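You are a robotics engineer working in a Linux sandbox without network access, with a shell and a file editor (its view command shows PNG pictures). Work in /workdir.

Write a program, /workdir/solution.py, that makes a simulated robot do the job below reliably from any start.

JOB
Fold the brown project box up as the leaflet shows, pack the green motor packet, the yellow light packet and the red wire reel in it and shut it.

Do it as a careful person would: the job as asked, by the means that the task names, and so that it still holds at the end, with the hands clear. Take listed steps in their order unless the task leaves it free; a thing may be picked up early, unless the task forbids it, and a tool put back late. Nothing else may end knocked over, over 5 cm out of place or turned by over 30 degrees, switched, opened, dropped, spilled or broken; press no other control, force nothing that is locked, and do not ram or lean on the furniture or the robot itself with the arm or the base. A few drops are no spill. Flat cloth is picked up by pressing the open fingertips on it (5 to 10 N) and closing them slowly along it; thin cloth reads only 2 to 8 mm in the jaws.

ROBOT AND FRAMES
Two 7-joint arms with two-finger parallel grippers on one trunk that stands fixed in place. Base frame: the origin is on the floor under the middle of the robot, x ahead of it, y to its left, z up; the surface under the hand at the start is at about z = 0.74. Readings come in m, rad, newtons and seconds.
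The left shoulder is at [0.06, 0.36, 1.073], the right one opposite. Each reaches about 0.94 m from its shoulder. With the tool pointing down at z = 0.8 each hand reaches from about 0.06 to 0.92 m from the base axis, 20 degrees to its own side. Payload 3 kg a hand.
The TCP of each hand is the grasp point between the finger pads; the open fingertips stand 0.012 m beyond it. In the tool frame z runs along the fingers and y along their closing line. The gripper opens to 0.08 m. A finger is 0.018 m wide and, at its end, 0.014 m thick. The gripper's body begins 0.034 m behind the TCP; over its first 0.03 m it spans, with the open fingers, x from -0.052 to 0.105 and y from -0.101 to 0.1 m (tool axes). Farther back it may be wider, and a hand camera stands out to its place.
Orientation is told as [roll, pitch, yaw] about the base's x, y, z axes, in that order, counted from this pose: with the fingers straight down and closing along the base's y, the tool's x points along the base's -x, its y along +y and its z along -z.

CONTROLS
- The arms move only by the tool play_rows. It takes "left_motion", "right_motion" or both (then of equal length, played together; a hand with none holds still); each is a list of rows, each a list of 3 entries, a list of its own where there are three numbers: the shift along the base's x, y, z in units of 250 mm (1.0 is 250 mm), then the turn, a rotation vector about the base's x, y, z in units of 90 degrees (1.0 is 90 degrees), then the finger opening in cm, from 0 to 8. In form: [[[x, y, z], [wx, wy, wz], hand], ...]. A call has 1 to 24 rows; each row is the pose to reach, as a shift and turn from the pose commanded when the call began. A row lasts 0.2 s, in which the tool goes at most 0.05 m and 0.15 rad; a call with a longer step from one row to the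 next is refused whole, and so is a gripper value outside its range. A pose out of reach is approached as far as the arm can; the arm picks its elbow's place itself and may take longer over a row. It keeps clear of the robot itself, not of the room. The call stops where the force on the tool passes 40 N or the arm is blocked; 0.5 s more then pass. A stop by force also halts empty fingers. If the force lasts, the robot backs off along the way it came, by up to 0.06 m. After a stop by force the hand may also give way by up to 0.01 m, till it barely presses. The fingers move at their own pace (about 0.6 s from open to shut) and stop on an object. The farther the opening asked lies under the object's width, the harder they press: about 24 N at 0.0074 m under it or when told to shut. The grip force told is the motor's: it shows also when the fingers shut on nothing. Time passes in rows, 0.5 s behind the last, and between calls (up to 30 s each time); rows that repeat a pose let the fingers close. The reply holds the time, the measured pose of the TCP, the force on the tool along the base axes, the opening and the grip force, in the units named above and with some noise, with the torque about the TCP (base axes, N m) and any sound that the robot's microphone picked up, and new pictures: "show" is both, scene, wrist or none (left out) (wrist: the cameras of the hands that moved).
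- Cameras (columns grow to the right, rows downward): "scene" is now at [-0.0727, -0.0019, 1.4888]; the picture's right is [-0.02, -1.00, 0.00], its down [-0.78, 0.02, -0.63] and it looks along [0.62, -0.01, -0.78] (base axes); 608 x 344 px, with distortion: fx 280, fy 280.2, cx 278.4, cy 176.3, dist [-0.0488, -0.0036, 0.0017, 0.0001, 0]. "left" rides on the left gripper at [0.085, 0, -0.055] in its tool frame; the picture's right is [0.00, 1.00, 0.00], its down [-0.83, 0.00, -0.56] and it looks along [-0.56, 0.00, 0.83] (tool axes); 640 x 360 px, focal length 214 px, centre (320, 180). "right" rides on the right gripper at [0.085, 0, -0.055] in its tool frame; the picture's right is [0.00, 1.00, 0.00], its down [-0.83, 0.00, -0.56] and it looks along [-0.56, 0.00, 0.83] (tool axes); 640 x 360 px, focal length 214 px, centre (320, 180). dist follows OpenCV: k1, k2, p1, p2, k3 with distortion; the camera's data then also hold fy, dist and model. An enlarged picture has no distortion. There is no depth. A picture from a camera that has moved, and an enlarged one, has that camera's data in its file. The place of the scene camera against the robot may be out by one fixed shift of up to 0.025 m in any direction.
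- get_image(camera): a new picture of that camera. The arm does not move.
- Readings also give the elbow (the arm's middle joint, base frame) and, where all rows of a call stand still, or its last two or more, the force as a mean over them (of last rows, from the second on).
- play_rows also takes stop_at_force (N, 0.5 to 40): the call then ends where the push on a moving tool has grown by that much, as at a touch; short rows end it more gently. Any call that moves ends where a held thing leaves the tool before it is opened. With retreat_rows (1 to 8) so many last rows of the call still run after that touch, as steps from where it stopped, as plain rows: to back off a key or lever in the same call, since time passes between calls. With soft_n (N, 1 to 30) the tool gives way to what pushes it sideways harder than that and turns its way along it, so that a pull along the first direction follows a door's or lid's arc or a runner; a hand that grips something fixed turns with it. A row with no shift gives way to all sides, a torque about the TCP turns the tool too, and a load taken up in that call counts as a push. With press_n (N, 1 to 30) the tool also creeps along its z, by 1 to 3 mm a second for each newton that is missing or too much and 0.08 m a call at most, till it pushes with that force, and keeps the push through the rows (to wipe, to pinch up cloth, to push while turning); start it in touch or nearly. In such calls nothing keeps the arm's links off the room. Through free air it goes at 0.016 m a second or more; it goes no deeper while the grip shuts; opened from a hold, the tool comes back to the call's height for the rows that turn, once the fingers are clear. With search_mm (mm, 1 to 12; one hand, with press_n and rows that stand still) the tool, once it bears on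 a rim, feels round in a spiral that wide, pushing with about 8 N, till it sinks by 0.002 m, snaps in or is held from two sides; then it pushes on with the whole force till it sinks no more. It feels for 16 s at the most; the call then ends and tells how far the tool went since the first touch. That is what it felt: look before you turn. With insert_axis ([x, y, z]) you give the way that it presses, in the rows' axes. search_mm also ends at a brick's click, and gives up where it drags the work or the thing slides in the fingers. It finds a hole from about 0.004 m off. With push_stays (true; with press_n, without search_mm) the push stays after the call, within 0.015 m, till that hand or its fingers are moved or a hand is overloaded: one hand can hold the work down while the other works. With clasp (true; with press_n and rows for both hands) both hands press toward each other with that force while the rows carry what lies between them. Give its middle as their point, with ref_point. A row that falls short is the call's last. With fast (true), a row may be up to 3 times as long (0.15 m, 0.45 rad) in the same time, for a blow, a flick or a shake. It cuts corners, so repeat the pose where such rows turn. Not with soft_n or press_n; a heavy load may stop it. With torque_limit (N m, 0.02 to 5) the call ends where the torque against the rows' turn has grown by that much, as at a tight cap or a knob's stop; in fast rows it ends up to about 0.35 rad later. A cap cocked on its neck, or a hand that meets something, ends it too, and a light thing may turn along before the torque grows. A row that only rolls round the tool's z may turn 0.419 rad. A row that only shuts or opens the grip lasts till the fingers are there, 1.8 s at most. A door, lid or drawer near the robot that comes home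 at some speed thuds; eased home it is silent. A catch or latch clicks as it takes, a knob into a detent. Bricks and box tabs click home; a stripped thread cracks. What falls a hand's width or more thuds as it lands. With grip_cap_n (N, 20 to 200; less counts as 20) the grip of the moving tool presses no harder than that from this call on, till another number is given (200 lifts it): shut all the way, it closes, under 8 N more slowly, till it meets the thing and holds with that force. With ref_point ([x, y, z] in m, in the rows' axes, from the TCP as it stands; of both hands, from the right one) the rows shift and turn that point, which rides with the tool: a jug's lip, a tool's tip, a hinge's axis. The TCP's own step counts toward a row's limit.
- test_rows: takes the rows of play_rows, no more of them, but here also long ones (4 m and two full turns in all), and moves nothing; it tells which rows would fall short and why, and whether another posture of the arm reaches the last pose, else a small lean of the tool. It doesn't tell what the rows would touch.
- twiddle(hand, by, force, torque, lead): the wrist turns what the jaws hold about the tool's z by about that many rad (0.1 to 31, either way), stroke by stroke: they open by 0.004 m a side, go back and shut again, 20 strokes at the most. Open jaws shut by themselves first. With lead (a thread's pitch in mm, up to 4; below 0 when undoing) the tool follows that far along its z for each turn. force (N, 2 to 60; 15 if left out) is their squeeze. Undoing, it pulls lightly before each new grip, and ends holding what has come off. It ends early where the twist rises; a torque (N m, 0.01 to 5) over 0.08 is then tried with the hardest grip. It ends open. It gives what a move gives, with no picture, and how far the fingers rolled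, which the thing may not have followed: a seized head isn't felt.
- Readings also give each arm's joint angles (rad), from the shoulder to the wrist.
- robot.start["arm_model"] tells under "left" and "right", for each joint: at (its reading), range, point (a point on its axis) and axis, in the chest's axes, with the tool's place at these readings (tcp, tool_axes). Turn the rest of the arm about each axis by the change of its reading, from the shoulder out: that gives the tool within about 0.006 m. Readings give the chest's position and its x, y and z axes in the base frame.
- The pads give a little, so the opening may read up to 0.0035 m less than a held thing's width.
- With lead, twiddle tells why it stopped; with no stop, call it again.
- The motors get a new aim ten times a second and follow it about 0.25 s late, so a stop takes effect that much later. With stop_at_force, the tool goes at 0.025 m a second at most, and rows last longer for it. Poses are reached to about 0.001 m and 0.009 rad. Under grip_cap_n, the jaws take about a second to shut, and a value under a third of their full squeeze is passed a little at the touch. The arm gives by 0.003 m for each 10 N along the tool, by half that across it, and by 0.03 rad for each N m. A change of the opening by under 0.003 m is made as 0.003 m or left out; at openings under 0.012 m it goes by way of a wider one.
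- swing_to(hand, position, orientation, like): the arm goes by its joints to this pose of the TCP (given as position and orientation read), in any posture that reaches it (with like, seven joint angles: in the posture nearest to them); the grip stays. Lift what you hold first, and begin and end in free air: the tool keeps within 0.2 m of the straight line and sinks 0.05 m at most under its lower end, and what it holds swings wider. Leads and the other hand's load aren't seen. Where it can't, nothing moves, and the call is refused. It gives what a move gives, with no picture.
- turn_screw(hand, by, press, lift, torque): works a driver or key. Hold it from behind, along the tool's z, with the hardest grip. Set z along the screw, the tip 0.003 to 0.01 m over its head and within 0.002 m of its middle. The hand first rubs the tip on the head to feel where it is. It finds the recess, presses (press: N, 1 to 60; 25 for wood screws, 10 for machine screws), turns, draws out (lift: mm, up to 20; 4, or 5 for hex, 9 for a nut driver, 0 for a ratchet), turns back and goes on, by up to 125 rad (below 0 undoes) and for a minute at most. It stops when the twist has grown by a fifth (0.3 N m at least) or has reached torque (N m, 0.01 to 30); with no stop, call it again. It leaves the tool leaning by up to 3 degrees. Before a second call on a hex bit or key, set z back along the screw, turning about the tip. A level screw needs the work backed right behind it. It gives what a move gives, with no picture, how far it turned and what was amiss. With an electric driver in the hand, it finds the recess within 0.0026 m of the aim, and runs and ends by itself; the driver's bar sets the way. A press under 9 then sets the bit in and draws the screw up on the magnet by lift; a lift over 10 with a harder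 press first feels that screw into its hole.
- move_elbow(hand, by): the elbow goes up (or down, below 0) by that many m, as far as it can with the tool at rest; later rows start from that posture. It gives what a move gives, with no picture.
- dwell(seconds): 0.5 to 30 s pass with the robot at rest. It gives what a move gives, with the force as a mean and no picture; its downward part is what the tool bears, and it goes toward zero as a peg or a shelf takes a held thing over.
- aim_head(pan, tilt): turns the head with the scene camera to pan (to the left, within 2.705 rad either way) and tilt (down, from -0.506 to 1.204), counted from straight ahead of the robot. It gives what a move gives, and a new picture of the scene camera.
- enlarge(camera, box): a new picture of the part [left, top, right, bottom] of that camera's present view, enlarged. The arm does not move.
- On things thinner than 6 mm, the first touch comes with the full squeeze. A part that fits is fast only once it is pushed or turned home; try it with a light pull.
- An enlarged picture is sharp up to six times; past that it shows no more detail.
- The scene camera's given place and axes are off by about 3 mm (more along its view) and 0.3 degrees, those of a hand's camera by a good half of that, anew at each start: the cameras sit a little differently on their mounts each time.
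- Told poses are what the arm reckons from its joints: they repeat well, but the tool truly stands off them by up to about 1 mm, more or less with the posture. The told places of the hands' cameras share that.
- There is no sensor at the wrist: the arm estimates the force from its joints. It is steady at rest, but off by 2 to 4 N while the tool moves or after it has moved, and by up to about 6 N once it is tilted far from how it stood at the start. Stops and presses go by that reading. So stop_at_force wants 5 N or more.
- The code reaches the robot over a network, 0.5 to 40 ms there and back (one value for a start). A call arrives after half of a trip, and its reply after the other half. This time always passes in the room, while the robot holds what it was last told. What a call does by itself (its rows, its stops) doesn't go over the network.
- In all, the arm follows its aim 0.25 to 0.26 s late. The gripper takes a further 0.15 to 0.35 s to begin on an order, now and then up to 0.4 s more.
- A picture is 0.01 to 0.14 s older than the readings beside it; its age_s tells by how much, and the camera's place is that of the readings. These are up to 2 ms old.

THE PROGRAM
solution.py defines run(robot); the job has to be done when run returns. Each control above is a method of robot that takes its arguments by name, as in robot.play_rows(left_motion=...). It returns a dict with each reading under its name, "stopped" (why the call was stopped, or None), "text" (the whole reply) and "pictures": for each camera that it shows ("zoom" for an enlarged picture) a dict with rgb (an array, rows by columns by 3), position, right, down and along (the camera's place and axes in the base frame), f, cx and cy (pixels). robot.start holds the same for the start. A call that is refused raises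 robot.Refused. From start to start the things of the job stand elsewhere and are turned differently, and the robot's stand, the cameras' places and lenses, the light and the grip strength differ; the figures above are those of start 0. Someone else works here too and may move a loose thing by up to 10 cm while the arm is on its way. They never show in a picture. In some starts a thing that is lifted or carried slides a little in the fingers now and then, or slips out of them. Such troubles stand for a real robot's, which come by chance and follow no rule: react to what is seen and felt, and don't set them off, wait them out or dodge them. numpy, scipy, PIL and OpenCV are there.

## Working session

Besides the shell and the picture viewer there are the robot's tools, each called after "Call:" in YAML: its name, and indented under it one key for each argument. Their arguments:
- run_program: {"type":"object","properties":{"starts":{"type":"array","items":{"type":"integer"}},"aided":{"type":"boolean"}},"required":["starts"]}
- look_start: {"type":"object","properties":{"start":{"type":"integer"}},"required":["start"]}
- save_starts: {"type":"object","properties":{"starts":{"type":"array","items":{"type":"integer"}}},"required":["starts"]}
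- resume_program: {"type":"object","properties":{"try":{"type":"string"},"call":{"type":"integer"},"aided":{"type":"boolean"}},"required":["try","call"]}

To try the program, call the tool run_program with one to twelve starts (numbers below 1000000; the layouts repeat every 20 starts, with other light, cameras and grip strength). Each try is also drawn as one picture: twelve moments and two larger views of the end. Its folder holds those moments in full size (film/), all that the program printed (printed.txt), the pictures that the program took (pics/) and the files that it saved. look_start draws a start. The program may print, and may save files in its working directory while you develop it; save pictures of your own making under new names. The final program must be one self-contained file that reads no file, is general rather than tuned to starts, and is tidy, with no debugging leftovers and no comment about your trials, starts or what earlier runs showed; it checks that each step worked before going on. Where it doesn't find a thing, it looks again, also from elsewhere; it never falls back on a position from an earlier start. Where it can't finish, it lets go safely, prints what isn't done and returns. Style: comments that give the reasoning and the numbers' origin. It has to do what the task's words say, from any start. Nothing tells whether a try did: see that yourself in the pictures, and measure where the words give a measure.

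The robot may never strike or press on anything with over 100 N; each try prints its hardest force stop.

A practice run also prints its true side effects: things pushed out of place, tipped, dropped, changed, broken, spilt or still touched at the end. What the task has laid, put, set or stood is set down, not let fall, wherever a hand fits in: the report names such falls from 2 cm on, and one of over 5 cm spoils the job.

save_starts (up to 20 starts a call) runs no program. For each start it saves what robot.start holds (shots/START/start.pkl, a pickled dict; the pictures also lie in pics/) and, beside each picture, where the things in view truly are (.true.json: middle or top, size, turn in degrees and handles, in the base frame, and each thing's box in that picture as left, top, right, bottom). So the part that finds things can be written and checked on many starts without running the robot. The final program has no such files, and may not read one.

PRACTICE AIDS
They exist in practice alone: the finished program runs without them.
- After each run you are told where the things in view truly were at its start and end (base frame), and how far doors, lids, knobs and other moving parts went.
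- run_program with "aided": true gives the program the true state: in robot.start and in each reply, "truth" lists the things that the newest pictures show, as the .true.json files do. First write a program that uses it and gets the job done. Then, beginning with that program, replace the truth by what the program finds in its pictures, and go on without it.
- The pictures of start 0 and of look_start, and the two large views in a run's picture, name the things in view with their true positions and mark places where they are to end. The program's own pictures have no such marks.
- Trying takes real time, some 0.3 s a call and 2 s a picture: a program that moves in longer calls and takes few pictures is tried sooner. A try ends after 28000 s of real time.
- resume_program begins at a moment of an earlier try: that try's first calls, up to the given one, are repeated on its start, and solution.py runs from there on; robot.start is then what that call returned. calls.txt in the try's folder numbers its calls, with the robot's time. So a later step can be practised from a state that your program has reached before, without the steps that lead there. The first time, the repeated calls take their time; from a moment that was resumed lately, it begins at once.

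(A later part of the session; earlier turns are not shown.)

```bash
cd /workdir; cat src/f_bench* src/e_arms*
```

```text
# ---------------------------------------------------------------- keeping track

class Bench:
    """What is known of the box and the things, and the looks and holds that keep it true."""

    def __init__(self, robot):
        self.arms = Arms(robot)
        self.fix = {camera: np.zeros(6) for camera in ('scene', *SIDE)}
        self.scene = self.table_hue = None
        self.box = Frame(550, 0, 0)     # only says where to look first: in front of the robot
        self.angles, self.locked = {}, set()
        self.found = {}
        self.held = None                # (hand, spot on the box, the hand's pose, the box's frame)

    def picture(self, camera):
        return View(self.arms.call('get_image', camera=camera)['pictures'][camera], self.fix[camera])

    def close_up(self, points, margin):
        """An enlarged scene picture that holds these points and `margin` mm around them."""
        uv, size = self.scene.project(points, self.fix['scene']), np.array(self.scene.light.shape[::-1])
        half = size * min(0.5, ((np.ptp(uv, axis=0) / 2 + margin * self.scene.scale(points.mean(0))) / size).max())
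        middle = np.clip((uv.min(0) + uv.max(0)) / 2, half, size - half)
        box = [int(v) for v in np.r_[middle - half, middle + half]]
        return View(self.arms.call('enlarge', camera='scene', box=box)['pictures']['zoom'], self.fix['scene'])

    def stand_back(self, *hands):
        """These hands, or both, go where they hide least of the table, higher than the open lid."""
        self.arms.travel(200, **{hand: Frame(450, 400 * SIDE[hand], 0).pose(0, 0, 230, ACROSS[hand], 80)
                                 for hand in hands or SIDE})

    def step_aside(self, *hands, high=70):
        """These hands go to their own sides of the box, out of the camera's and each other's way."""
        x, y, _ = self.box.point(0, MIDDLE)
        places = {hand: Frame(max(x - 20, 430), y, 0).pose(0, 290 * SIDE[hand], 100, ACROSS[hand], 80) for hand in hands}
        self.arms.travel(high, **places)
        # The elbows have to stay out, or the wrists would meet over the box.
        for hand in hands:
            if not 90 < self.arms.elbow_out(hand) < 260:
                self.arms.spread(hand)
                self.arms.travel(100, **{hand: places[hand]})

    def find_box(self, before=None):
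        """Seeks the box all over the table. A fold that went amiss lies between its aim and `before`."""
        self.stand_back()
        self.scene = self.picture('scene')
        top = TopView(self.scene)
        guesses = [self.angles]
        if before not in (None, self.angles):
            guesses += [{name: t * a + (1 - t) * before.get(name, 0) for name, a in self.angles.items()} for t in (0.5, 0)]
        box, share, angles = max(((*top.box(guess, self.box.point(0, MIDDLE)), guess) for guess in guesses), key=lambda fit: fit[1])
        if share < 0.55:
            raise Upset('the box is not to be seen')
        self.table_hue, self.angles = top.table_hue, angles
        self.box = self.box_view(box, 70).place(box, self.angles, self.loose(), (25, 15, 8, 4))[0]

    def calibrate(self):
        """Fits the three cameras' mounts, and the flat blank's place, to five pictures of the blank.

        The scene camera may be out by 25 mm, the hands' by 2 mm; as each hand looks from two
        directions, its own error doesn't pass for a shift of the blank."""
        def scene_picture():
            return 'scene', self.close_up(np.vstack(box_solids(self.box, {})), 40)
        middle = Frame(*self.box.point(0, MIDDLE)[:2], 0)
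        views = [scene_picture()]
        for x, y, turn in ((0, 110, 90), (-90, 130, 0)):
            self.arms.travel(220, **{hand: middle.pose(x, side * y, 220, -side * turn, 80) for hand, side in SIDE.items()})
            self.arms.wait(0.5)
            views += [(hand, self.picture(hand)) for hand in SIDE]
        # A second scene picture shows whether the blank lay still meanwhile.
        self.stand_back()
        views.append(scene_picture())
        first = {camera: 3 + 6 * k for k, camera in enumerate(self.fix)}
        x, shares = align([(view, view.brown, lambda x, k=first[camera]: x[k:k + 6]) for camera, view in views],
                          lambda x: box_solids(Frame(*x[:3]), {}), [*self.box.c[:2], self.box.yaw] + [0] * 18,
                          [30, 30, 5] + [14] * 3 + [0.004] * 3 + ([1.5] * 3 + [0.002] * 3) * 2, (35, 25, 15, 8, 4, 3, 3))
        if shares.min() < 0.45:
            raise Upset('the pictures of the blank disagree')
        self.box = Frame(*x[:3])
        self.fix = {camera: x[k:k + 6] for camera, k in first.items()}

    def loose(self):
        return [name for name in self.angles if name not in self.locked]

    def box_view(self, frame, margin=25):
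        return BoxView(self.close_up(np.vstack(box_solids(frame, self.angles)), margin), self.table_hue)

    def look(self, *creases):
        """Takes the box's place, and the angles of these creases, from a close-up."""
        self.follow()
        seen, box, angles = self.box_view(self.box, 45 if creases else 25), self.box, dict(self.angles)
        for reaches in ((10, 6) if self.held else (20, 10, 6), (4, 3)):
            for name in creases:
                angles = seen.crease(box, angles, name)
            box, share = seen.place(box, angles, self.loose(), reaches)
        # The hands hide much of a box that is being taken hold of. Else it is lost if 20 cm2 are amiss.
        if (creases or not self.held) and (share < 0.35 or seen.misfit(box, angles, slack=4) > 2000):
            raise Upset('the box is not where it was')
        self.angles = angles
        if share >= 0.35:
            self.box = box
            if self.held:
                self.held = (*self.held[:2], self.arms.pose(self.held[0]), box)

    def follow(self):
        """The hand that holds the box gives way by some mm to the other's push, and the box with it."""
        if self.held:
            hand, _, then, box = self.held
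            now = self.arms.pose(hand)
            turn = np.degrees(rotvec(now.R @ then.R.T)[2])
            self.box = Frame(*(now.p + about('z', turn) @ (box.c - then.p))[:2], box.yaw + turn)

    def hold(self, hand, x, y, lean, o=80, top=3):
        """Pins the box with both fingertips on a level face at height `top`.

        The wrist leans away from the other hand's work. An aim 8.5 mm too deep presses with some 24 N."""
        def pose(z):
            return self.box.pose(x, y, top + z, ACROSS[hand], o, ly=lean, ref=(0, HALF * np.sign(lean)))
        spot = (x, y, lean)
        if self.held and self.held[:2] == (hand, spot) and np.linalg.norm(self.arms.pose(hand).p - pose(0).p) < 3:
            return
        self.release()
        self.arms.travel(62, **{hand: pose(14)})
        self.look()
        self.arms.move(hand, [pose(z) for z in (10, 4, 2, 0, -2, -4, -6, -7.5, -8.5, -8.5)])
        if self.arms.lag(hand)[2] < 4:
            raise Upset('the fingers found nothing to hold down')
        self.held = (hand, spot, self.arms.pose(hand), self.box)
        self.look()

    def hold_front(self, y=-54.3, lean=-33):
        """The right hand pins the box by the top of the finished front wall. Some 3 mm farther in it
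        would slip off; as much farther out it would tip the box."""
        self.hold('right', 0, y, lean, top=46)

    def release(self, back=0):
        """The holding hand eases off, rises and goes `back` to its own side."""
        if self.held:
            self.follow()
            hand, self.held = self.held[0], None
            q = self.arms.aim[hand]
            self.arms.move(hand, [moved(q, z=z) for z in (2, 5, 8, 12)] + [moved(q, y=SIDE[hand] * back, z=20 + back / 8)])

    def let_go(self):
        """Frees both hands after an upset, the holding one last. Pinched card springs after the fingers
        and would rise with them, unless they open wide."""
        holder, self.held, wider = self.held and self.held[0], None, 60 if self.arms.pinching else 12
        for hand in sorted(SIDE, key=lambda hand: hand == holder):
            for _ in range(3):
                q = self.arms.pose(hand)
                q = q._replace(o=min(80, q.o + wider))
                try:
                    self.arms.move(hand, [q] * 5 + [moved(q, z=z) for z in (3, 10, max(10, TABLE + 110 - q.p[2]))])
                    break
                except Upset:
                    continue
        for hand in sorted(self.arms.cramped):
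            with suppress(Upset):
                self.arms.untangle(hand)

    def attempt(self, what, step, *creases, tries=5):
        """Repeats step(number of the try) till it reports that it has worked."""
        upset, before = False, None
        for number in range(tries):
            try:
                if upset:
                    self.let_go()
                    self.find_box(before)
                    self.look(*creases)
                upset, before = False, dict(self.angles)
                if step(number):
                    return
                print(f'Not yet able to {what}.')
            except Upset as trouble:
                print(f'While trying to {what}: {trouble}.')
                upset = True
        raise GiveUp(what)


# ---------------------------------------------------------------- the arms

TIP = 12.0          # the fingertips stand this far beyond the TCP
HALF = 8.7          # half a finger's width
BACK = 13.7         # from a finger's pad to its back
SIDE = {'left': 1, 'right': -1}
OTHER = {'left': 'right', 'right': 'left'}
ACROSS = {'left': -90, 'right': 90}     # closing along X, the camera away from the other hand
SHOULDER = np.array([60, 360])          # the left one's x and y
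# From the arm model: a hand's joints at its own side of the table, with the elbow 160 mm out.
ELBOW_OUT = np.radians([-89, 30, 87, 149, -50, 41, -51])


def heading(hand, R):
    """A tool's turn about the vertical, within that wrist's range, and its lean."""
    axis = np.cross([0, 0, -1], R[:, 2])
    lean = matrix(axis * np.arctan2(np.linalg.norm(axis), -R[2, 2]) / max(np.linalg.norm(axis), 1e-9))
    x = -(lean.T @ R)[:, 0]
    return wrap(np.degrees(np.arctan2(x[1], x[0])), -80 * SIDE[hand]), lean


def tcp(q):
    return q.p - TIP * q.R[:, 2]


class Arms:
    """Plays lists of poses. `aim` is what each hand was last told: where it presses on
    something, it lags behind that by 1 mm for each 2 to 3 N."""

    def __init__(self, robot):
        self.robot, self.readings = robot, dict(robot.start)
        self.aim = {hand: self.pose(hand) for hand in SIDE}
        self.clicks, self.cramped, self.pinching = 0, set(), False

    def call(self, control, **arguments):
        try:
            reply = getattr(self.robot, control)(**arguments)
        except self.robot.Refused as refusal:
            raise Upset(f'{control} was refused: {refusal}')
        self.readings.update(reply)
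        self.clicks += sum(line.count('click') for line in reply['text'].split('\n') if line.startswith('heard'))
        return reply

    def wait(self, seconds):
        self.call('dwell', seconds=seconds)

    def pose(self, hand):
        R = Rotation.from_euler('xyz', self.readings[hand + '_orientation']).as_matrix() @ DOWN
        return Pose(1000 * np.array(self.readings[hand + '_position']) + TIP * R[:, 2], R,
                    1000 * self.readings[hand + '_opening'])

    def lag(self, hand):
        return self.pose(hand).p - self.aim[hand].p

    def sync(self, hand):
        self.aim[hand] = self.pose(hand)._replace(o=self.aim[hand].o)

    def rows(self, ways):
        """The hands' ways, cut into equally many rows of at most 40 mm and 0.13 rad."""
        rows = {hand: [self.aim[hand]] for hand in ways}
        for k in range(max(map(len, ways.values()))):
            legs = {hand: (rows[hand][-1], way[min(k, len(way) - 1)]) for hand, way in ways.items()}
            count = 1 + int(max(max(np.linalg.norm(b.p - a.p) / 40.01, np.linalg.norm(rotvec(b.R @ a.R.T)) / 0.13)
                                for a, b in legs.values()))
            for hand, (a, b) in legs.items():
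                rows[hand] += [Pose(a.p + t * (b.p - a.p), matrix(t * rotvec(b.R @ a.R.T)) @ a.R, b.o)
                               for t in np.arange(1, count + 1) / count]
        return {hand: poses[1:] for hand, poses in rows.items()}

    def play(self, ways, pinching=False, **options):
        """Takes each hand through its poses; tells whether a touch that was asked for ended that.

        Card that slides between `pinching` fingers is reported as lost, which is no harm."""
        rows, self.pinching = self.rows(ways), pinching
        while all(rows.values()):
            motions = {hand + '_motion': [[list((tcp(q) - tcp(self.aim[hand])) / 250),
                                           list(rotvec(q.R @ self.aim[hand].R.T) / (np.pi / 2)),
                                           float(np.clip(q.o / 10, 0, 8))] for q in poses[:24]]
                       for hand, poses in rows.items()}
            stop = self.call('play_rows', **motions, **options)['stopped']
            row = re.search(r'row (\d+)', stop or '')
            done = max(int(row[1]), 1) if row else 24
            for hand, poses in rows.items():
                self.aim[hand], rows[hand] = poses[:done][-1], poses[done:]
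                if stop:
                    self.sync(hand)
                elif np.linalg.norm(self.lag(hand)) > 14:
                    self.cramped.add(hand)
                    self.sync(hand)
                    raise Upset(f'the {hand} hand fell short of its aim')
            for hand in set(SIDE) - set(rows) if stop else ():
                # A stop also takes the push off the hand that holds the box: it is to be renewed.
                rows[hand] = [self.aim[hand]]
                self.sync(hand)
            if stop and 'left the tool' in stop:
                if not pinching:
                    raise Upset('the hand lost what it held')
                rows = self.rows({hand: poses or [self.aim[hand]] for hand, poses in rows.items()})
            elif stop and 'stop_at_force' in options:
                return True
            elif stop:
                raise Upset(stop)
        return False

    def move(self, hand, poses, **options):
        return self.play({hand: poses}, **options)

    def elbow_out(self, hand):
        """How far the elbow stands out to its own side of the line from the shoulder to the hand."""
        shoulder = SHOULDER * [1, SIDE[hand]]
        (x, y), (u, v) = self.pose(hand).p[:2] - shoulder, 1000 * np.array(self.readings[hand + '_elbow'][:2]) - shoulder
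        return SIDE[hand] * (x * v - y * u) / np.hypot(x, y)

    def swing(self, hand, q, share):
        """To q by the joints, that share of the way into the posture with the elbow out."""
        joints = np.array(self.readings[hand + '_joint angles'])
        self.call('swing_to', hand=hand, position=list(tcp(q) / 1000),
                  orientation=list(Rotation.from_matrix(q.R @ DOWN).as_euler('xyz')),
                  like=list(joints + share * (ELBOW_OUT - joints)))
        self.aim[hand] = q._replace(o=self.aim[hand].o)

    def spread(self, hand):
        """Swings the elbow out. At this reach the upper arm stands upright, so it can get there from
        any posture, and short swings keep the hand within some 20 mm of its place."""
        q = Frame(600, 400 * SIDE[hand], 0).pose(0, 0, 240, ACROSS[hand], 80)
        self.travel(100, **{hand: q})
        for share in (1 / 4, 1 / 3, 1 / 2, 1):
            self.swing(hand, q, share)

    def untangle(self, hand):
        """Rows don't get a flipped wrist back. A swing does, from high enough to clear the open lid."""
        with suppress(Upset):
            self.move(hand, [moved(self.aim[hand], z=max(0, TABLE + 280 - self.aim[hand].p[2]))])
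        self.swing(hand, Frame(450, 400 * SIDE[hand], 0).pose(0, 0, 280, ACROSS[hand]), 1)
        self.cramped.discard(hand)

    def way(self, hand, goal, high):
        """Up to `high` over the table, across, and down to the goal; the wrist turns within its range."""
        start = self.aim[hand]
        (turn, lean), (end_turn, end_lean) = heading(hand, start.R), heading(hand, goal.R)
        a, b = (np.maximum(q.p, [-np.inf, -np.inf, TABLE + high]) for q in (start, goal))
        return [start._replace(p=a)] + [
            Pose(a + t * (b - a), matrix(t * rotvec(end_lean @ lean.T)) @ lean
                 @ about('z', turn + t * (end_turn - turn)) @ DOWN, goal.o) for t in (1 / 3, 2 / 3, 1)] + [goal]

    def travel(self, high, **goals):
        self.play({hand: self.way(hand, goal, high) for hand, goal in goals.items()})
        # In free air a hand can only lag where a stop has changed its aim.
        for hand in goals:
            if np.linalg.norm(self.lag(hand)) > 3:
                self.move(hand, [self.aim[hand]] * 2)
            if np.linalg.norm(self.lag(hand)) > 3:
                self.sync(hand)
                self.move(hand, [goals[hand]])
```

```bash
cd /workdir; cat src/g_fold*
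```

```text
# ---------------------------------------------------------------- folding

END = {-1: 'near ', 1: 'far '}
CREEP = 11          # s; a crease that is kept bent goes on setting, with a time constant of 4 s
# A finger has to pass over the table and still meet the card's 3 mm edge, and its height is only
# known to 1 mm: so each try takes another.
CLEAR = (0.9, 1.4, 0.4, 1.1, 0.7)


def outer_face(angle, radius):
    """(distance beyond the crease, height) of a point on the outside of a panel at this angle."""
    return radius * unit(angle) + 1.5 * unit(angle - 90) + [0, 1.5]


class Folder(Bench):
    """The leaflet's steps. Each looks at what it has done and tells whether that will do; where
    a crease only falls a little short, each further try is content with a little less."""

    def press_edge(self, hand, pose, length, number):
        """Slides the finger along the table onto a panel's edge till it lags by 4.4 mm: with these
        10 N the edge rises with it by friction. Returns how much farther out the edge was felt.

        pose(u, z) puts the lower edge of the finger's back u beyond the crease and z over the table."""
        low = CLEAR[number % len(CLEAR)]
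        outward, felt = pose(1, 0).p - pose(0, 0).p, 0.0
        self.arms.move(hand, [pose(length + u, low + z) for u, z in (
            (8, 6), (8, 3), (8, 1.5), (7, 0.7), (5, 0.3), (2, 0), (0, 0), (-2, 0), (-4, 0), (-6, 0))])
        for _ in range(3):
            excess = self.arms.lag(hand) @ outward - 4.4
            if abs(excess) < 0.9:
                break
            # A quarter of any push goes into the hand that holds the box.
            before, felt = felt, max(-5, felt + np.clip(excess / 0.75, -5, 5))
            self.arms.move(hand, [pose(length - 6 + u, low) for u in ((before + felt) / 2, felt)])
        return felt

    def fold_side(self, end, number):
        name = END[end] + 'side'
        self.hold('left', 0, 112, 22)

        def pose(u, z):
            return self.box.pose(end * (89 + u), 28, z, 90, ly=-15, ref=(-end * BACK, -HALF))
        self.arms.travel(62, right=pose(50, 14))
        if self.angles.get(name, 0) < 12:
            # A first lift by the edge leaves a gap under it. The finger keeps its pressure as the arm
            # is stiffer upward than sideways: it cuts the arc by up to 9.5 mm.
            felt = self.press_edge('right', pose, 42, number)
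            self.arms.move('right', [pose(42 * cosd(a) - cut + felt, 0.4 + 40 * sind(a)) for a, cut in (
                (3, 6), (7, 6.5), (12, 7.5), (18, 8.5), (25, 9.5), (32, 9.5), (40, 8.5), (46, 7.5))]
                + [pose(44 + felt, 25), pose(48 + max(felt, 0), 12)])
            self.follow()
        # The finger goes into that gap and pushes the side over by its face, 10 mm below the edge.
        # The ears' roots meet the floor at 145 degrees. An aim of 164 presses on with 15 N, which
        # gains the 148 that leave the side upright, and bends the ears back a little. Drawn in for
        # the near side, the arm stands 2 mm lower, which is worth 4 degrees.
        self.arms.move('right', [pose(*row) for row in ((47, 4.5), (44, 2.5), (39, 2.5), (36, 3.5))]
                       + [pose(42 * cosd(a) - 4, 42 * sind(a) - 8.6) for a in (25, 37, 50, 62)] + [pose(7, 31.4)]
                       + [pose(*outer_face(a, 32)) for a in (95, 110, 125, 138, 148, 154, 160, 162 + 2 * end)])
        self.arms.wait(CREEP)
        self.arms.move('right', [pose(*outer_face(a, 32)) for a in (120, 95)] + [pose(25, 34), pose(35, 60)])
        self.step_aside('right')
        self.angles.update({END[end] + 'front ear': -12, END[end] + 'back ear': -12})
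        self.look(name)
        return self.angles[name] > 84 - 2 * number

    def fold_ear(self, end, wall, number):
        """wall: -1 for the front, 1 for the back."""
        name, hand = END[end] + ('front ear' if wall < 0 else 'back ear'), 'right' if wall < 0 else 'left'
        if wall < 0:
            self.hold('left', 0, 112, 22)
        else:
            self.hold_front()

        def push(a, o=20, off=0):
            """The outer finger on the outside of the ear, 40 mm from its crease. Pushed low, the
            ear doesn't take its side along."""
            clear = 1.5 + off + BACK / 2 * abs(cosd(a)) + HALF * abs(sind(a))
            x, y = [91, 53] + 40 * unit(a + 90) + clear * unit(a)
            return self.box.pose(end * (x - BACK / 2 - o / 2), wall * y, 7, ACROSS[hand], o)

        def inner(x, y, z, o):
            """The inner finger's pad at x."""
            return self.box.pose(end * (x + o / 2), wall * y, z, ACROSS[hand], o)
        if wall < 0 and self.angles[END[end] + 'side'] > 90:
            # A side that leans inward would run the ear's tip into a slot of the floor: it is eased back.
            self.arms.travel(62, **{hand: inner(74, 20, 30, 50)})
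            self.arms.move(hand, [inner(x, 20, 30, 50) for x in (80, 84, 87, 90, 90, 90, 80, 74)])
            self.angles[END[end] + 'side'] = 88
        self.arms.travel(62, **{hand: push(0, 50, 30)})
        self.arms.move(hand, [push(0, 50, 12), push(0, 50), push(15, 44), push(30, 36), push(45, 28)]
                       + [push(a) for a in (60, 78, 96, 114, 128, 100)])
        # Then the fingers slide on astride the side and pinch the ear toward it, to 155 degrees.
        self.arms.move(hand, [inner(*row) for row in (
            (30, 75, 12, 20), (35, 102, 20, 40), (58, 104, 24, 56), (58, 85, 24, 56), (58, 65, 24, 56),
            (56, 45, 24, 56), (60, 26, 24, 50), (66, 25, 24, 36), (70, 25, 24, 20), (70, 25, 24, 20))])
        self.arms.wait(6)
        # They leave along the ear's own arc, so as not to drag the side out of true.
        self.arms.move(hand, [inner(*row) for row in ((60, 28, 24, 30), (50, 45, 24, 41), (48, 70, 24, 46), (48, 70, 60, 46))])
        self.step_aside(hand)
        self.angles[name] = 90
        self.look(name)
        return self.angles[name] > 78 - 4 * number

    def raise_front_wall(self, number):
        """The front wall, its top and the inner wall rise as one flap, 88 mm long."""
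        self.hold('left', 0, 30, 17)

        def pose(u, z, roll=0):
            """The hand rolls back as the flap rises, or its body would meet it."""
            return self.box.pose(0, -56.6 - u, z, 0, ly=-roll, ref=(0, BACK))
        self.arms.travel(62, right=pose(96.4, 14))
        if self.angles.get('front wall', 0) < 8:
            felt = self.press_edge('right', pose, 88.4, number)
            self.arms.move('right', [pose((83.4 + felt + min(a, 15) / 8) * cosd(a), 0.4 + 84.4 * sind(a), max(0, a - 15) / 2)
                                     for a in (2, 4, 7, 11, 15, 20, 26, 32, 39)])
            self.arms.wait(4)
            self.arms.move('right', [pose(84, 45, 10), pose(96, 35, 6), pose(96, 8)])
            self.follow()
        # The ears don't stop this wall, and past upright it would wedge the sides apart.
        self.arms.move('right', [pose(94, 4), pose(92.5, 2.4), pose(85.5, 1.9), pose(82.5, 2.4)] + [
            pose(*radius * unit(a), min(a / 1.5, 12 + a / 4)) for a, radius in (
                (5, 81), (12, 80), (20, 79), (30, 77), (42, 74), (54, 71), (66, 68), (78, 66), (90, 64))])
        self.arms.wait(6)
        self.arms.move('right', [pose(45, 60, 28), pose(80, 55, 20)])
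        self.step_aside('right')
        self.angles.update({'wall top': 10, 'inner wall': 0})
        self.look('front wall')
        return self.angles['front wall'] > 35

    def roll_front_wall(self, number):
        """Rolls the inner wall over the ears and presses its two tabs into the floor's slots."""
        self.hold('left', 0, 82, 28)

        def leading(y, z, back=BACK):
            return self.box.pose(0, y, z, 0, 40, ly=-22, ref=(0, 20 + back))

        def curled(wall, curl):
            """On the inner wall, 29 mm out, where the wall top takes 0.56 of the curl."""
            u, z = 43 * unit(wall) + 6.9 * unit(wall + 0.56 * curl) + outer_face(wall + curl, 29)
            return leading(-56.6 - u, z)

        def astride(o, z, roll=0, out=0):
            """The outer pad on the upright front wall, which is 9 thick, or so far `out` from there."""
            return self.box.pose(0, -58.6 - out, z - o * sind(roll), 0, o, ly=-roll, ref=(0, -max(o, 9) / 2))

        def bearing(o, z):
            """As astride, but leaning along the wall, so that the gripper's body is 37 mm over the fingertips."""
            return self.box.pose(4, -58.6, z, 0, o, lx=22, ref=(HALF, -max(o, 9) / 2))
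        # The leading finger's tip takes the inner wall down into the box...
        if self.angles['wall top'] + self.angles['inner wall'] < 60:
            wide = 40
            self.arms.travel(70, right=moved(curled(30, 10), y=-15))
            self.arms.move('right', [curled(*row) for row in (
                (30, 10), (45, 12), (60, 14), (72, 16), (82, 20), (88, 30), (90, 45), (90, 58))]
                + [leading(y, z, 0) for y, z in ((-27, 59), (-24, 54), (-23, 49), (-23, 44), (-24, 39), (-26, 34))])
        else:
            # (a wall that has been rolled before reaches less far, and the trailing finger has to set it upright)
            wide = 28
            self.arms.travel(75, right=astride(40, 57, 35, 45))
            self.arms.move('right', [astride(40, 57, 35, out) for out in (35, 25, 17, 10, 5, 2)] + [astride(wide, 54, 35)] * 4
                           + [astride(wide, *row) for row in ((49, 32), (44, 29), (39, 26), (34, 22))])
        self.angles.update({'front wall': 90, 'wall top': 70, 'inner wall': 90})
        # ...where the other hand has to make room for this one to come upright.
        self.release(back=100)
        # The tabs are longer than the wall is high: the fingers drag the inner wall up as they close.
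        self.arms.move('right', [astride(min(o, wide), *row) for o, *row in (
            (40, 29, 16), (40, 23, 9), (37, 17, 3), (36, 10), (32, 7), (26, 7), (26, 7), (21, 9), (21, 9), (17, 11),
            (17, 11), (14, 13), (14, 13), (14, 14), (14, 14))], pinching=True)
        # The tabs now stand on the floor, short of their slots, and let go they would spring past them. So the body
        # bears on the wall top with some 12 N while a pinch draws them over the slots, and then presses them home.
        for _ in range(3):
            self.arms.move('right', [bearing(14, z) for z in (15, 13, 11.5, 10, 8.5, 7, 7)], pinching=True)
            self.arms.move('right', [bearing(0, 7)] * 6, pinching=True)
            self.arms.move('right', [bearing(14, 7)] * 6, pinching=True)
            self.arms.move('right', [bearing(14, z) for z in (6, 4.5, 3, 1.5, 0, 0, 0)], pinching=True)
            self.arms.move('right', [bearing(14, z) for z in (5, 10, 15)], pinching=True)
            if self.arms.clicks >= 2:
                break
        self.arms.move('right', [bearing(14, 15)._replace(o=70)] * 4 + [moved(bearing(14, 15), z=50)._replace(o=70)], pinching=True)
        if self.arms.clicks < 2:
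            raise Upset('the tabs have not clicked home')
        self.angles.update({'front wall': 90, 'wall top': 88, 'inner wall': 91})
        self.angles.update({end + name: 90 for end in END.values() for name in ('side', 'front ear')})
        self.locked = {name for name in self.angles if 'back' not in name}
        return True

    def raise_back_wall(self, number):
        """The back wall, the lid and its flap rise as one, 180 mm long."""
        self.hold_front()

        def pose(u, z, roll=0):
            return self.box.pose(0, 56.6 + u, z, 0, ly=roll, ref=(0, -BACK))

        def under(wall, lid, press=0):
            """The flap's edge lies 12 mm up the finger's back, which is pressed into it by `press`."""
            slope = wall + lid
            roll = np.clip(0.6 * (slope - 6), 0, 33)
            return pose(*43 * unit(wall) + outer_face(slope, 137.7 + felt - press) - 12 * unit(max(slope, 90 - roll)), roll)
        wall, lid, felt = self.angles.get('back wall', 0), self.angles.get('lid', 0), 0
        if wall + lid < 6:
            self.arms.travel(62, left=pose(188.7, 14))
            felt = self.press_edge('left', pose, 180.7, number)
            self.arms.move('left', [pose((175.2 + felt) * cosd(a), 0.4 + 176 * sind(a), max(0, a - 12) / 2)
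                                    for a in (1, 2, 4, 7, 11, 15, 20, 26, 32)])
            self.arms.wait(4)
            self.arms.move('left', [pose(165, 80, 10), pose(182, 60, 6), pose(192, 30), pose(192, 10)])
            self.follow()
            wall, lid = 0, 6
        else:
            self.arms.travel(190, left=under(wall, lid, -25))
        # The card doesn't slide on the finger, so the finger's path decides which crease bends. Left
        # to itself, the lid's crease would take half as much as the wall's.
        self.arms.move('left', [under(wall, lid, press) for press in (-8, -2, 1, 3)]
                       + [under(wall + t * (85 - wall), lid + 6 + 30 * t, 3 - 3 * t) for t in np.linspace(0, 1, 14)])
        self.arms.wait(6)
        self.arms.move('left', [under(85 - 45 * t, lid + 36 - 30 * t) for t in (0.25, 0.5, 0.75, 1, 1.2)])
        self.step_aside('left')
        self.angles.update({'back wall': 47, 'lid': 20})
        self.look('lid', 'back wall')
        return self.angles['back wall'] > 36 - 2 * number

    def riding(self, name, angles, point, turn, o, tilt=0):
        """The pose of a hand that lies along the flat lid with its fingertips' middle at `point`, closes
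        across it and points at its crease, and is then folded up with that panel."""
        R, t = folded({**self.angles, **angles})[name]
        return Pose(self.box.place(R @ point + t),
                    self.box.R @ R @ about('x', -90) @ about('y', tilt) @ about('z', turn) @ DOWN, o)

    def fold_wing(self, end, number):
        """The wings don't guide themselves into the box, so they have to stay past upright."""
        name = END[end] + 'wing'
        self.hold_front()
        wall, lid, wing = (self.angles.get(crease, 0) for crease in ('back wall', 'lid', name))

        def gripping(a, o, back=0):
            point = [end * (106 + back * sind(22)), 162 + back * cosd(22), 1.5]
            return self.riding(name, {name: a}, point, 90 * end - 90, o, 22 * end)

        def pinch(u, z, drawn=1, back=0):
            """The front pad's corner u beyond the crease and z over the lid's back, the rear pad's behind
            the lid, which is `drawn` forward. The hand leans out by 33 degrees, so that it clears the flap."""
            across = np.clip(min(u + 28, 2 * u + 42), 0, 42)
            roll, o = np.degrees(np.arctan2(across / cosd(33), z)), np.hypot(across / cosd(33), z)
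            x, y = [84.7 + u - across / 2, 179] + HALF * cosd(roll) * unit(-33) + back * unit(57)
            q, full = (self.riding('lid', {'back wall': wall + 16 * share, 'lid': lid + 9 * share},
                                   [end * x, y, z / 2 - HALF * sind(roll)], end * roll - 180, o, 33 * end) for share in (drawn, 1))
            return q._replace(R=full.R)
        if end < 0:
            # Here the hand points along the forearm, where the wrist may flip, unless the elbow is low.
            self.step_aside('left')
            self.arms.call('move_elbow', hand='left', by=1.22 - self.arms.readings['left_elbow'][2])
        beside = self.box.pose(end * 140, 200, 125, -90, 50)
        self.arms.travel(70, left=beside)
        if wing < 40:
            # The lid gives way to a push, but not to a twist.
            self.arms.move('left', [gripping(wing, 50, back) for back in (45, 20, 0)] + [gripping(wing, 0)])
            self.arms.move('left', [gripping(a, 0) for a in np.linspace(wing, 102, 15)], pinching=True)
            self.arms.wait(4)
            self.arms.move('left', [gripping(a, 0) for a in (88, 74, 60)], pinching=True)
            self.arms.move('left', [gripping(60, 26)] * 3 + [gripping(60, 26, back) for back in (15, 45)], pinching=True)
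        # The flap is in the way of more, so a pinch has to do the rest. A push on the wing's face would draw the
        # lid off the rear finger: till past upright the pad pushes the wing's edge, 36 mm out. As that doesn't
        # slide on it, the pad follows its arc; else it would drag the box along.
        self.arms.move('left', [pinch(30, 35, -0.5, back) for back in (45, 20, 0)] + [pinch(30, 35, drawn) for drawn in (0, 0.5, 1)])
        path = [(18, 35.3), (10.5, 38.7), (4, 40.2), (-3, 40.3), (-9, 38.8), (-13.5, 35.7), (-16.5, 31), (-18, 25), (-19.5, 18),
                (-21 - number, 12.2)]
        self.arms.move('left', [pinch(*row) for row in finer(path, 2) + path[-1:] * 3], pinching=True)
        self.arms.wait(CREEP)
        self.arms.move('left', [pinch(*row) for row in (
            (-18, 18), (-13, 28), (-5, 37), (8, 40), (20, 37), (20, 37, 0), (20, 37, -0.5), (20, 37, -0.5, 45))] + [beside], pinching=True)
        self.step_aside('left')
        self.angles[name] = 94
        self.look('lid', 'back wall', name)
        return self.angles[name] > 88 - number

    def fold_flap(self, number):
        """The flap springs halfway back: against the front wall, that spring will keep the lid shut."""
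        self.hold_front()
        wall, flap = self.angles['back wall'], self.angles.get('flap', 0)
        # The lid is drawn back to 40 degrees meanwhile, so that the hand needn't lean so far.
        back = max(wall + self.angles['lid'] - 40, 0)

        def gripping(share, o, rest, out=0):
            """The flap is bent by that share of the way from its angle at `rest` to 94 degrees."""
            return self.riding('flap', {'back wall': wall - share * back, 'flap': rest + share * (94 - rest)},
                               [0, 213 + out, 1.5], 0, o)
        self.arms.travel(190, left=gripping(0, 50, flap, 45))
        self.arms.move('left', [gripping(0, 50, flap, 20), gripping(0, 50, flap), gripping(0, 0, flap)])
        self.arms.move('left', [gripping(share, 0, flap) for share in np.linspace(0, 1, 15)], pinching=True)
        self.arms.wait(CREEP)
        self.arms.move('left', [gripping(share, 0, 55) for share in np.linspace(1, 0, 7)], pinching=True)
        self.arms.move('left', [gripping(0, 30, 55, out) for out in (0, 0, 0, 15, 45)], pinching=True)
        self.step_aside('left', high=190)
        self.angles['flap'] = 55
        self.look('lid', 'back wall', 'flap')
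        return self.angles['flap'] > 40

    def tuck_in(self):
        """The left hand brings the lid down while the right one tucks the flap in."""
        def span(radius, a, roll=37):
            """The leading finger on the lid. The other one, 62 mm behind, is beside the back wall."""
            back = BACK * np.clip((180 - a - roll) / 4, 0, 1)
            return self.box.pose(-22, *on_lid(radius, a), 0, 62, ly=roll, ref=(0, -31 - back))

        def clamp(a, roll=37):
            """As span, with the trailing finger on the back wall, which the lid's spring would push out."""
            return span((0.5 - 62 * cosd(roll) - 1.5 * sind(a)) / cosd(a), a, roll)

        def coming(y, z):
            return self.box.pose(-22, y, z, 0, 62, ly=35, ref=(0, -31 - BACK))

        def tuck(y, z):
            return self.box.pose(36, y, z, 90, 80, ly=-25, ref=(0, HALF))
        self.step_aside('left')
        self.hold_front(-55.5, -45)
        self.arms.travel(100, left=coming(215, 100))
        self.arms.move('left', [coming(*row) for row in finer([(170, 100), (130, 108), (100, 122), (75, 128)], 3)]
                       + [span(*row) for row in ((82, 100), (76, 110), (70, 118), (68, 122), (66, 126), (64.5, 130),
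                                                 (63, 134), (62.5, 138), (62, 141))] + [clamp(144), clamp(147)])
        self.arms.wait(5)
        self.angles.update({'back wall': 91, 'lid': 55})
        self.release(back=45)
        self.arms.move('right', [tuck(-100, 100)])
        self.look()
        # The fingertips bend the flap in till its edge is past the front wall, and go down with it.
        self.arms.move('right', [tuck(-70, 101), tuck(-59, 101)])
        path = finer([(148, -57, 90), (148, -53, 86), (149, -48, 80), (150, -43, 76), (152, -39.5, 72),
                      (157, -39, 63), (162, -39.5, 56), (166, -41, 55), (169, -44, 55)], 3)
        self.arms.play({'left': [clamp(a + 1) for a, _, _ in path], 'right': [tuck(y, z) for _, y, z in path]})
        self.arms.move('right', [tuck(-52, 56), tuck(-64, 58), tuck(-144, 75)])
        self.arms.move('left', [clamp(172, 35), clamp(174, 32), clamp(175, 30)])
        self.arms.wait(6)
        q = self.arms.aim['left']
        self.arms.move('left', [moved(q, y=y, z=z) for y, z in ((2, 1), (5, 4), (8, 12), (20, 45))])
        self.step_aside(*SIDE)
        self.angles.update({'back wall': 87, 'lid': 87, 'flap': 90})
        self.look('lid')

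    def shut(self, number):
        if self.angles['lid'] < 76:
            self.tuck_in()
        if self.angles['lid'] < 76:
            raise Upset('the lid has sprung open')
        # Nothing stops the lid at the rim, so the fingers press on its edge and the wall top at once.
        q = self.box.pose(0, -47, 0, 90, 80)
        self.arms.travel(75, right=moved(q, z=70))
        self.arms.move('right', [moved(q, z=z) for z in (62, 56, 52, 49, 47, 45, 43, 42)])
        self.arms.wait(CREEP)
        self.arms.move('right', [moved(q, z=z) for z in (44, 47, 52, 70)])
        self.step_aside('right')
        self.look('lid')
        return self.angles['lid'] > 86 - number


def on_lid(radius, a):
    """(Y, Z) on the outside of the lid when the back wall is upright; a is 180 when it is shut."""
    return [56, 43] + outer_face(a, radius)
```

```bash
cd /workdir; cat src/c_model*; cat dev/build; ls runs | tail -40; ls shots | head -50; du -sh runs; df -h /workdir | tail -1
```

```text
# ---------------------------------------------------------------- the blank

def whole(*half):
    """An outline from its right half."""
    return np.array([*half, *[(-x, y) for x, y in half[::-1]]], float)


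def panels():
    """name: (parent, a point of the crease, the crease's direction, convex outline) of the flat
    blank, measured in rectified close-ups. The card is 3 thick and bends about its middle."""
    found = {'floor': (None, (0, 0), (1, 0), whole((89, -56.6), (89, 56.6))),
             'front wall': ('floor', (0, -56.6), (-1, 0), whole((90.3, -99.6), (90.3, -56.6))),
             'wall top': ('front wall', (0, -99.6), (-1, 0), whole((86.5, -106.5), (86.5, -99.6))),
             'inner wall': ('wall top', (0, -106.5), (-1, 0), whole((83.7, -145.5), (86.5, -106.5))),
             'back wall': ('floor', (0, 56.6), (1, 0), whole((89, 56.6), (89, 99.6))),
             'lid': ('back wall', (0, 99.6), (1, 0), whole((84.7, 99.6), (84.7, 202.7))),
             'flap': ('lid', (0, 202.7), (1, 0), whole((79, 202.7), (67, 237.3)))}
    for s, end in ((-1, 'near '), (1, 'far ')):
        for name, parent, point, axis, outline in (
                ('side', 'floor', (89, 0), (0, -s), ((89, -53), (131.5, -53), (131.5, 53), (89, 53))),
                ('front ear', end + 'side', (0, -53), (-1, 0),
                 ((93, -53), (93, -107.6), (121, -107.6), (130, -87), (130, -53))),
                ('back ear', end + 'side', (0, 53), (1, 0),
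                 ((93, 53), (130, 53), (130, 86), (120.5, 103.5), (93, 103.5))),
                ('tab', 'inner wall', (0, -145.5), (-1, 0), ((32, -145.5), (34, -148.7), (66, -148.7), (68, -145.5))),
                ('wing', 'lid', (84.7, 0), (0, -s),
                 ((84.7, 105), (98, 111.5), (110, 128), (120, 146.5), (120, 183), (84.7, 196)))):
            found[end + name] = (parent, (s * point[0], point[1]), axis, np.array(outline, float) * [s, 1])
    return found


PANELS = panels()


def folded(angles):
    """name: (R, t) that takes a panel from the flat blank to its place at these crease angles."""
    placed = {None: (np.eye(3), np.zeros(3))}
    for name, (parent, point, axis, _) in PANELS.items():
        R, t = placed[parent]
        turn = matrix(np.radians(angles.get(name, 0.0)) * np.array([*axis, 0.0]))
        point = np.array([*point, 1.5])
        placed[name] = (R @ turn, R @ (point - turn @ point) + t)
    return placed


def slab(outline, height):
    return np.array([[x, y, z] for z in (0.0, height) for x, y in outline])


def silhouette(view, solids):
    cover = np.zeros(view.light.shape, np.uint8)
    for corners in solids:
        uv = np.clip(view.project(corners), -5000, 5000)
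        cv2.fillConvexPoly(cover, cv2.convexHull(np.round(16 * uv).astype(np.int32)), 1, shift=4)
    return cover


def rim(view, solids):
    """Points along the joint silhouette of convex solids, given by their corners.

    Each is (solid, corner, next corner, share of the way between them) and comes with its
    outward normal in the picture."""
    points, normals, pixels = [], [], []
    for k, corners in enumerate(solids):
        uv = np.clip(view.project(corners), -5000, 5000)
        hull = cv2.convexHull(uv.astype(np.float32), returnPoints=False).ravel()
        for i, j in zip(hull, np.roll(hull, -1)):
            along = uv[j] - uv[i]
            count = int(np.linalg.norm(along) / 5)
            for share in (np.arange(count) + 0.5) / max(count, 1):
                points.append((k, i, j, share))
                normals.append(np.array([along[1], -along[0]]) / np.linalg.norm(along))
                pixels.append(uv[i] + share * along)
    points, normals, pixels = np.reshape(points, (-1, 4)), np.reshape(normals, (-1, 2)), np.reshape(pixels, (-1, 2))
    cover = silhouette(view, solids).astype(np.float32)
    free = np.all([view.sample(cover, pixels + d * normals) < 0.1 for d in (2.5, 5, 8)], 0)
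    return points[free], normals[free]


def on_rim(points, solids):
    first = np.cumsum([0] + [len(s) for s in solids])[points[:, 0].astype(int)]
    corners, share = np.vstack(solids), points[:, 3:]
    return corners[first + points[:, 1].astype(int)] * (1 - share) + corners[first + points[:, 2].astype(int)] * share


def edge_offsets(image, uv, normals, reach, contrast):
    """How far along each normal `image` falls most steeply; nan where it falls by less than
    `contrast`, as where a hand is in the way."""
    steps = np.arange(-reach - 3, reach + 3.01, 0.5)
    across = normals[:, ::-1] * [1, -1]
    profile = np.mean([View.sample(image, (uv + t * across)[:, None] + steps[:, None] * normals[:, None])
                       for t in (-2, 0, 2)], 0)
    seen = ~np.isnan(profile).any(1)
    profile = np.nan_to_num(profile)
    slope = -ndimage.gaussian_filter1d(profile, 2, axis=1, order=1, mode='nearest')
    rows, at = np.arange(len(uv)), slope[:, 6:-6].argmax(1) + 6
    before, peak, after = (slope[rows, at + d] for d in (-1, 0, 1))
    fine = np.clip((after - before) / (2 * np.maximum(2 * peak - before - after, 1e-9)), -1, 1)
    seen &= (profile[rows, at - 6] - profile[rows, at + 6] > contrast) & (peak >= np.maximum(before, after))
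    return np.where(seen, steps[at] + 0.5 * fine, np.nan)


def align(views, shape, start, spread, reaches, contrast=0.17):
    """Moves a model onto the edges in pictures (robust Gauss-Newton).

    views: (view, image that is high on the thing, its camera's fix as a function of the unknowns).
    shape: the model's solids as a function of the unknowns, which are held to `start` by `spread`.
    reaches: how far edges are sought in each round, in mm.
    Returns the unknowns and, for each view, the share of the rim that has an edge within 1.5 mm."""
    start, spread = np.array(start, float), np.array(spread, float)
    x = start.copy()
    for reach in reaches:
        nudged = [x + 0.01 * d for d in np.diag(spread)]
        solids, others = shape(x), [shape(y) for y in nudged]
        rows, misses = [], []
        for view, image, fix in views:
            view.fix = fix(x)
            points, normals = rim(view, solids)
            if not len(points):
                return x, np.zeros(len(views))
            places = on_rim(points, solids)
            uv, scale = view.project(places), view.scale(places.mean(0))
            misses.append(edge_offsets(image, uv, normals, max(2.5, round(reach * scale)), contrast) / scale)
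            rows.append(np.transpose([((view.project(on_rim(points, s), fix(y)) - uv) * normals).sum(1)
                                      for s, y in zip(others, nudged)]) / (0.01 * scale))
        # Neighbouring points share their errors: a picture is worth some 60 measurements to 1 mm.
        worth = np.concatenate([~np.isnan(miss) * min(1, 60 / len(miss)) for miss in misses])
        J, miss, step = np.vstack(rows), np.nan_to_num(np.concatenate(misses)), np.zeros(len(x))
        for soft in (reach, reach / 2, reach / 4, reach / 4):
            weight = worth / (1 + ((miss - J @ step) / max(soft, 0.8)) ** 2) ** 2
            step = np.linalg.solve(J.T @ (weight[:, None] * J) + np.eye(len(x)),
                                   J.T @ (weight * miss) - (x - start) / spread)
        x = x + step * spread
    return x, np.array([np.mean(abs(miss - J @ step) < 1.5) for miss, J in zip(misses, rows)])


def box_solids(frame, angles):
    placed = folded(angles)
    return [frame.place(slab(panel[3], 3.0) @ placed[name][0].T + placed[name][1]) for name, panel in PANELS.items()]


#!/usr/bin/env python3
# build [final] [until=WORDS] [from=RUNDIR:WORDS] [v] [extra=FILE]
import sys, glob, re
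o=dict((a.split('=',1)+[1])[:2] for a in sys.argv[1:])
s=''.join(open(f).read() for f in sorted(glob.glob('/workdir/src/?_*.py')))
if 'final' not in o:
    states=[]
    for spec in o.get('from','').split(',') if 'from' in o else []:
        run,frm=spec.split(':'); f=sorted(glob.glob('/workdir/runs/%s/state_*%s*.b64'%(run,frm.replace(' ','_'))))[0]; states.append((open(f).read(),frm)); print(f)
    s+='\n\nSTATES=%r\nUNTIL=%r\nVERBOSE=%r\n'%(states,o.get('until'),int(o.get('v',0)))+open('/workdir/dev/hook.py').read()
    if 'extra' in o: s+=open('/workdir/dev/'+o['extra']).read()
compile(s,'solution.py','exec'); open('/workdir/solution.py','w').write(s); print(len(s.split('\n')),'lines')
070_start19
071_start19
072_start19
073_start0
073_start10
073_start15
073_start18
073_start5
073_start7
074_start7
075_start5
076_start0
076_start1
076_start15
076_start2
076_start5
076_start7
077_start0
077_start1
077_start3
077_start4
077_start5
077_start6
078_start1
079_start5
080_start1
080_start10
080_start19
080_start4
080_start5
080_start6
081_start19
082_start19
083_start19
084_start11
084_start12
084_start13
084_start14
084_start8
084_start9
0
1
10
11
12
13
14
15
16
17
18
19
2
3
4
5
6
7
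8
9
1.7G	runs
/dev/vda        252G  3.1G   79G   4% /
```

Call:
save_starts:
  starts: [1000,1001,1002,1003,1004,1005,1006,1007,1008,1009,1010,1011,1012,1013,1014,1015,1016,1017,1018,1019]

```text
shots/1000: start.pkl, pics/000_scene.true.json, pics/000_right.true.json, pics/000_left.true.json
shots/1001: start.pkl, pics/000_scene.true.json, pics/000_right.true.json, pics/000_left.true.json
shots/1002: start.pkl, pics/000_scene.true.json, pics/000_right.true.json, pics/000_left.true.json
shots/1003: start.pkl, pics/000_scene.true.json, pics/000_right.true.json, pics/000_left.true.json
shots/1004: start.pkl, pics/000_scene.true.json, pics/000_right.true.json, pics/000_left.true.json
shots/1005: start.pkl, pics/000_scene.true.json, pics/000_right.true.json, pics/000_left.true.json
shots/1006: start.pkl, pics/000_scene.true.json, pics/000_right.true.json, pics/000_left.true.json
shots/1007: start.pkl, pics/000_scene.true.json, pics/000_right.true.json, pics/000_left.true.json
shots/1008: start.pkl, pics/000_scene.true.json, pics/000_right.true.json, pics/000_left.true.json
shots/1009: start.pkl, pics/000_scene.true.json, pics/000_right.true.json, pics/000_left.true.json
shots/1010: start.pkl, pics/000_scene.true.json, pics/000_right.true.json, pics/000_left.true.json
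shots/1011: start.pkl, pics/000_scene.true.json, pics/000_right.true.json, pics/000_left.true.json
shots/1012: start.pkl, pics/000_scene.true.json, pics/000_right.true.json, pics/000_left.true.json
shots/1013: start.pkl, pics/000_scene.true.json, pics/000_right.true.json, pics/000_left.true.json
shots/1014: start.pkl, pics/000_scene.true.json, pics/000_right.true.json, pics/000_left.true.json
shots/1015: start.pkl, pics/000_scene.true.json, pics/000_right.true.json, pics/000_left.true.json
shots/1016: start.pkl, pics/000_scene.true.json, pics/000_right.true.json, pics/000_left.true.json
shots/1017: start.pkl, pics/000_scene.true.json, pics/000_right.true.json, pics/000_left.true.json
shots/1018: start.pkl, pics/000_scene.true.json, pics/000_right.true.json, pics/000_left.true.json
shots/1019: start.pkl, pics/000_scene.true.json, pics/000_right.true.json, pics/000_left.true.json
```

Call:
save_starts:
  starts: [1020,1021,1022,1023,1024,1025,1026,1027,1028,1029,1030,1031,1032,1033,1034,1035,1036,1037,1038,1039]

```text
shots/1020: start.pkl, pics/000_scene.true.json, pics/000_right.true.json, pics/000_left.true.json
shots/1021: start.pkl, pics/000_scene.true.json, pics/000_right.true.json, pics/000_left.true.json
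shots/1022: start.pkl, pics/000_scene.true.json, pics/000_right.true.json, pics/000_left.true.json
shots/1023: start.pkl, pics/000_scene.true.json, pics/000_right.true.json, pics/000_left.true.json
shots/1024: start.pkl, pics/000_scene.true.json, pics/000_right.true.json, pics/000_left.true.json
shots/1025: start.pkl, pics/000_scene.true.json, pics/000_right.true.json, pics/000_left.true.json
shots/1026: start.pkl, pics/000_scene.true.json, pics/000_right.true.json, pics/000_left.true.json
shots/1027: start.pkl, pics/000_scene.true.json, pics/000_right.true.json, pics/000_left.true.json
shots/1028: start.pkl, pics/000_scene.true.json, pics/000_right.true.json, pics/000_left.true.json
shots/1029: start.pkl, pics/000_scene.true.json, pics/000_right.true.json, pics/000_left.true.json
shots/1030: start.pkl, pics/000_scene.true.json, pics/000_right.true.json, pics/000_left.true.json
shots/1031: start.pkl, pics/000_scene.true.json, pics/000_right.true.json, pics/000_left.true.json
shots/1032: start.pkl, pics/000_scene.true.json, pics/000_right.true.json, pics/000_left.true.json
shots/1033: start.pkl, pics/000_scene.true.json, pics/000_right.true.json, pics/000_left.true.json
shots/1034: start.pkl, pics/000_scene.true.json, pics/000_right.true.json, pics/000_left.true.json
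shots/1035: start.pkl, pics/000_scene.true.json, pics/000_right.true.json, pics/000_left.true.json
shots/1036: start.pkl, pics/000_scene.true.json, pics/000_right.true.json, pics/000_left.true.json
shots/1037: start.pkl, pics/000_scene.true.json, pics/000_right.true.json, pics/000_left.true.json
shots/1038: start.pkl, pics/000_scene.true.json, pics/000_right.true.json, pics/000_left.true.json
shots/1039: start.pkl, pics/000_scene.true.json, pics/000_right.true.json, pics/000_left.true.json
```

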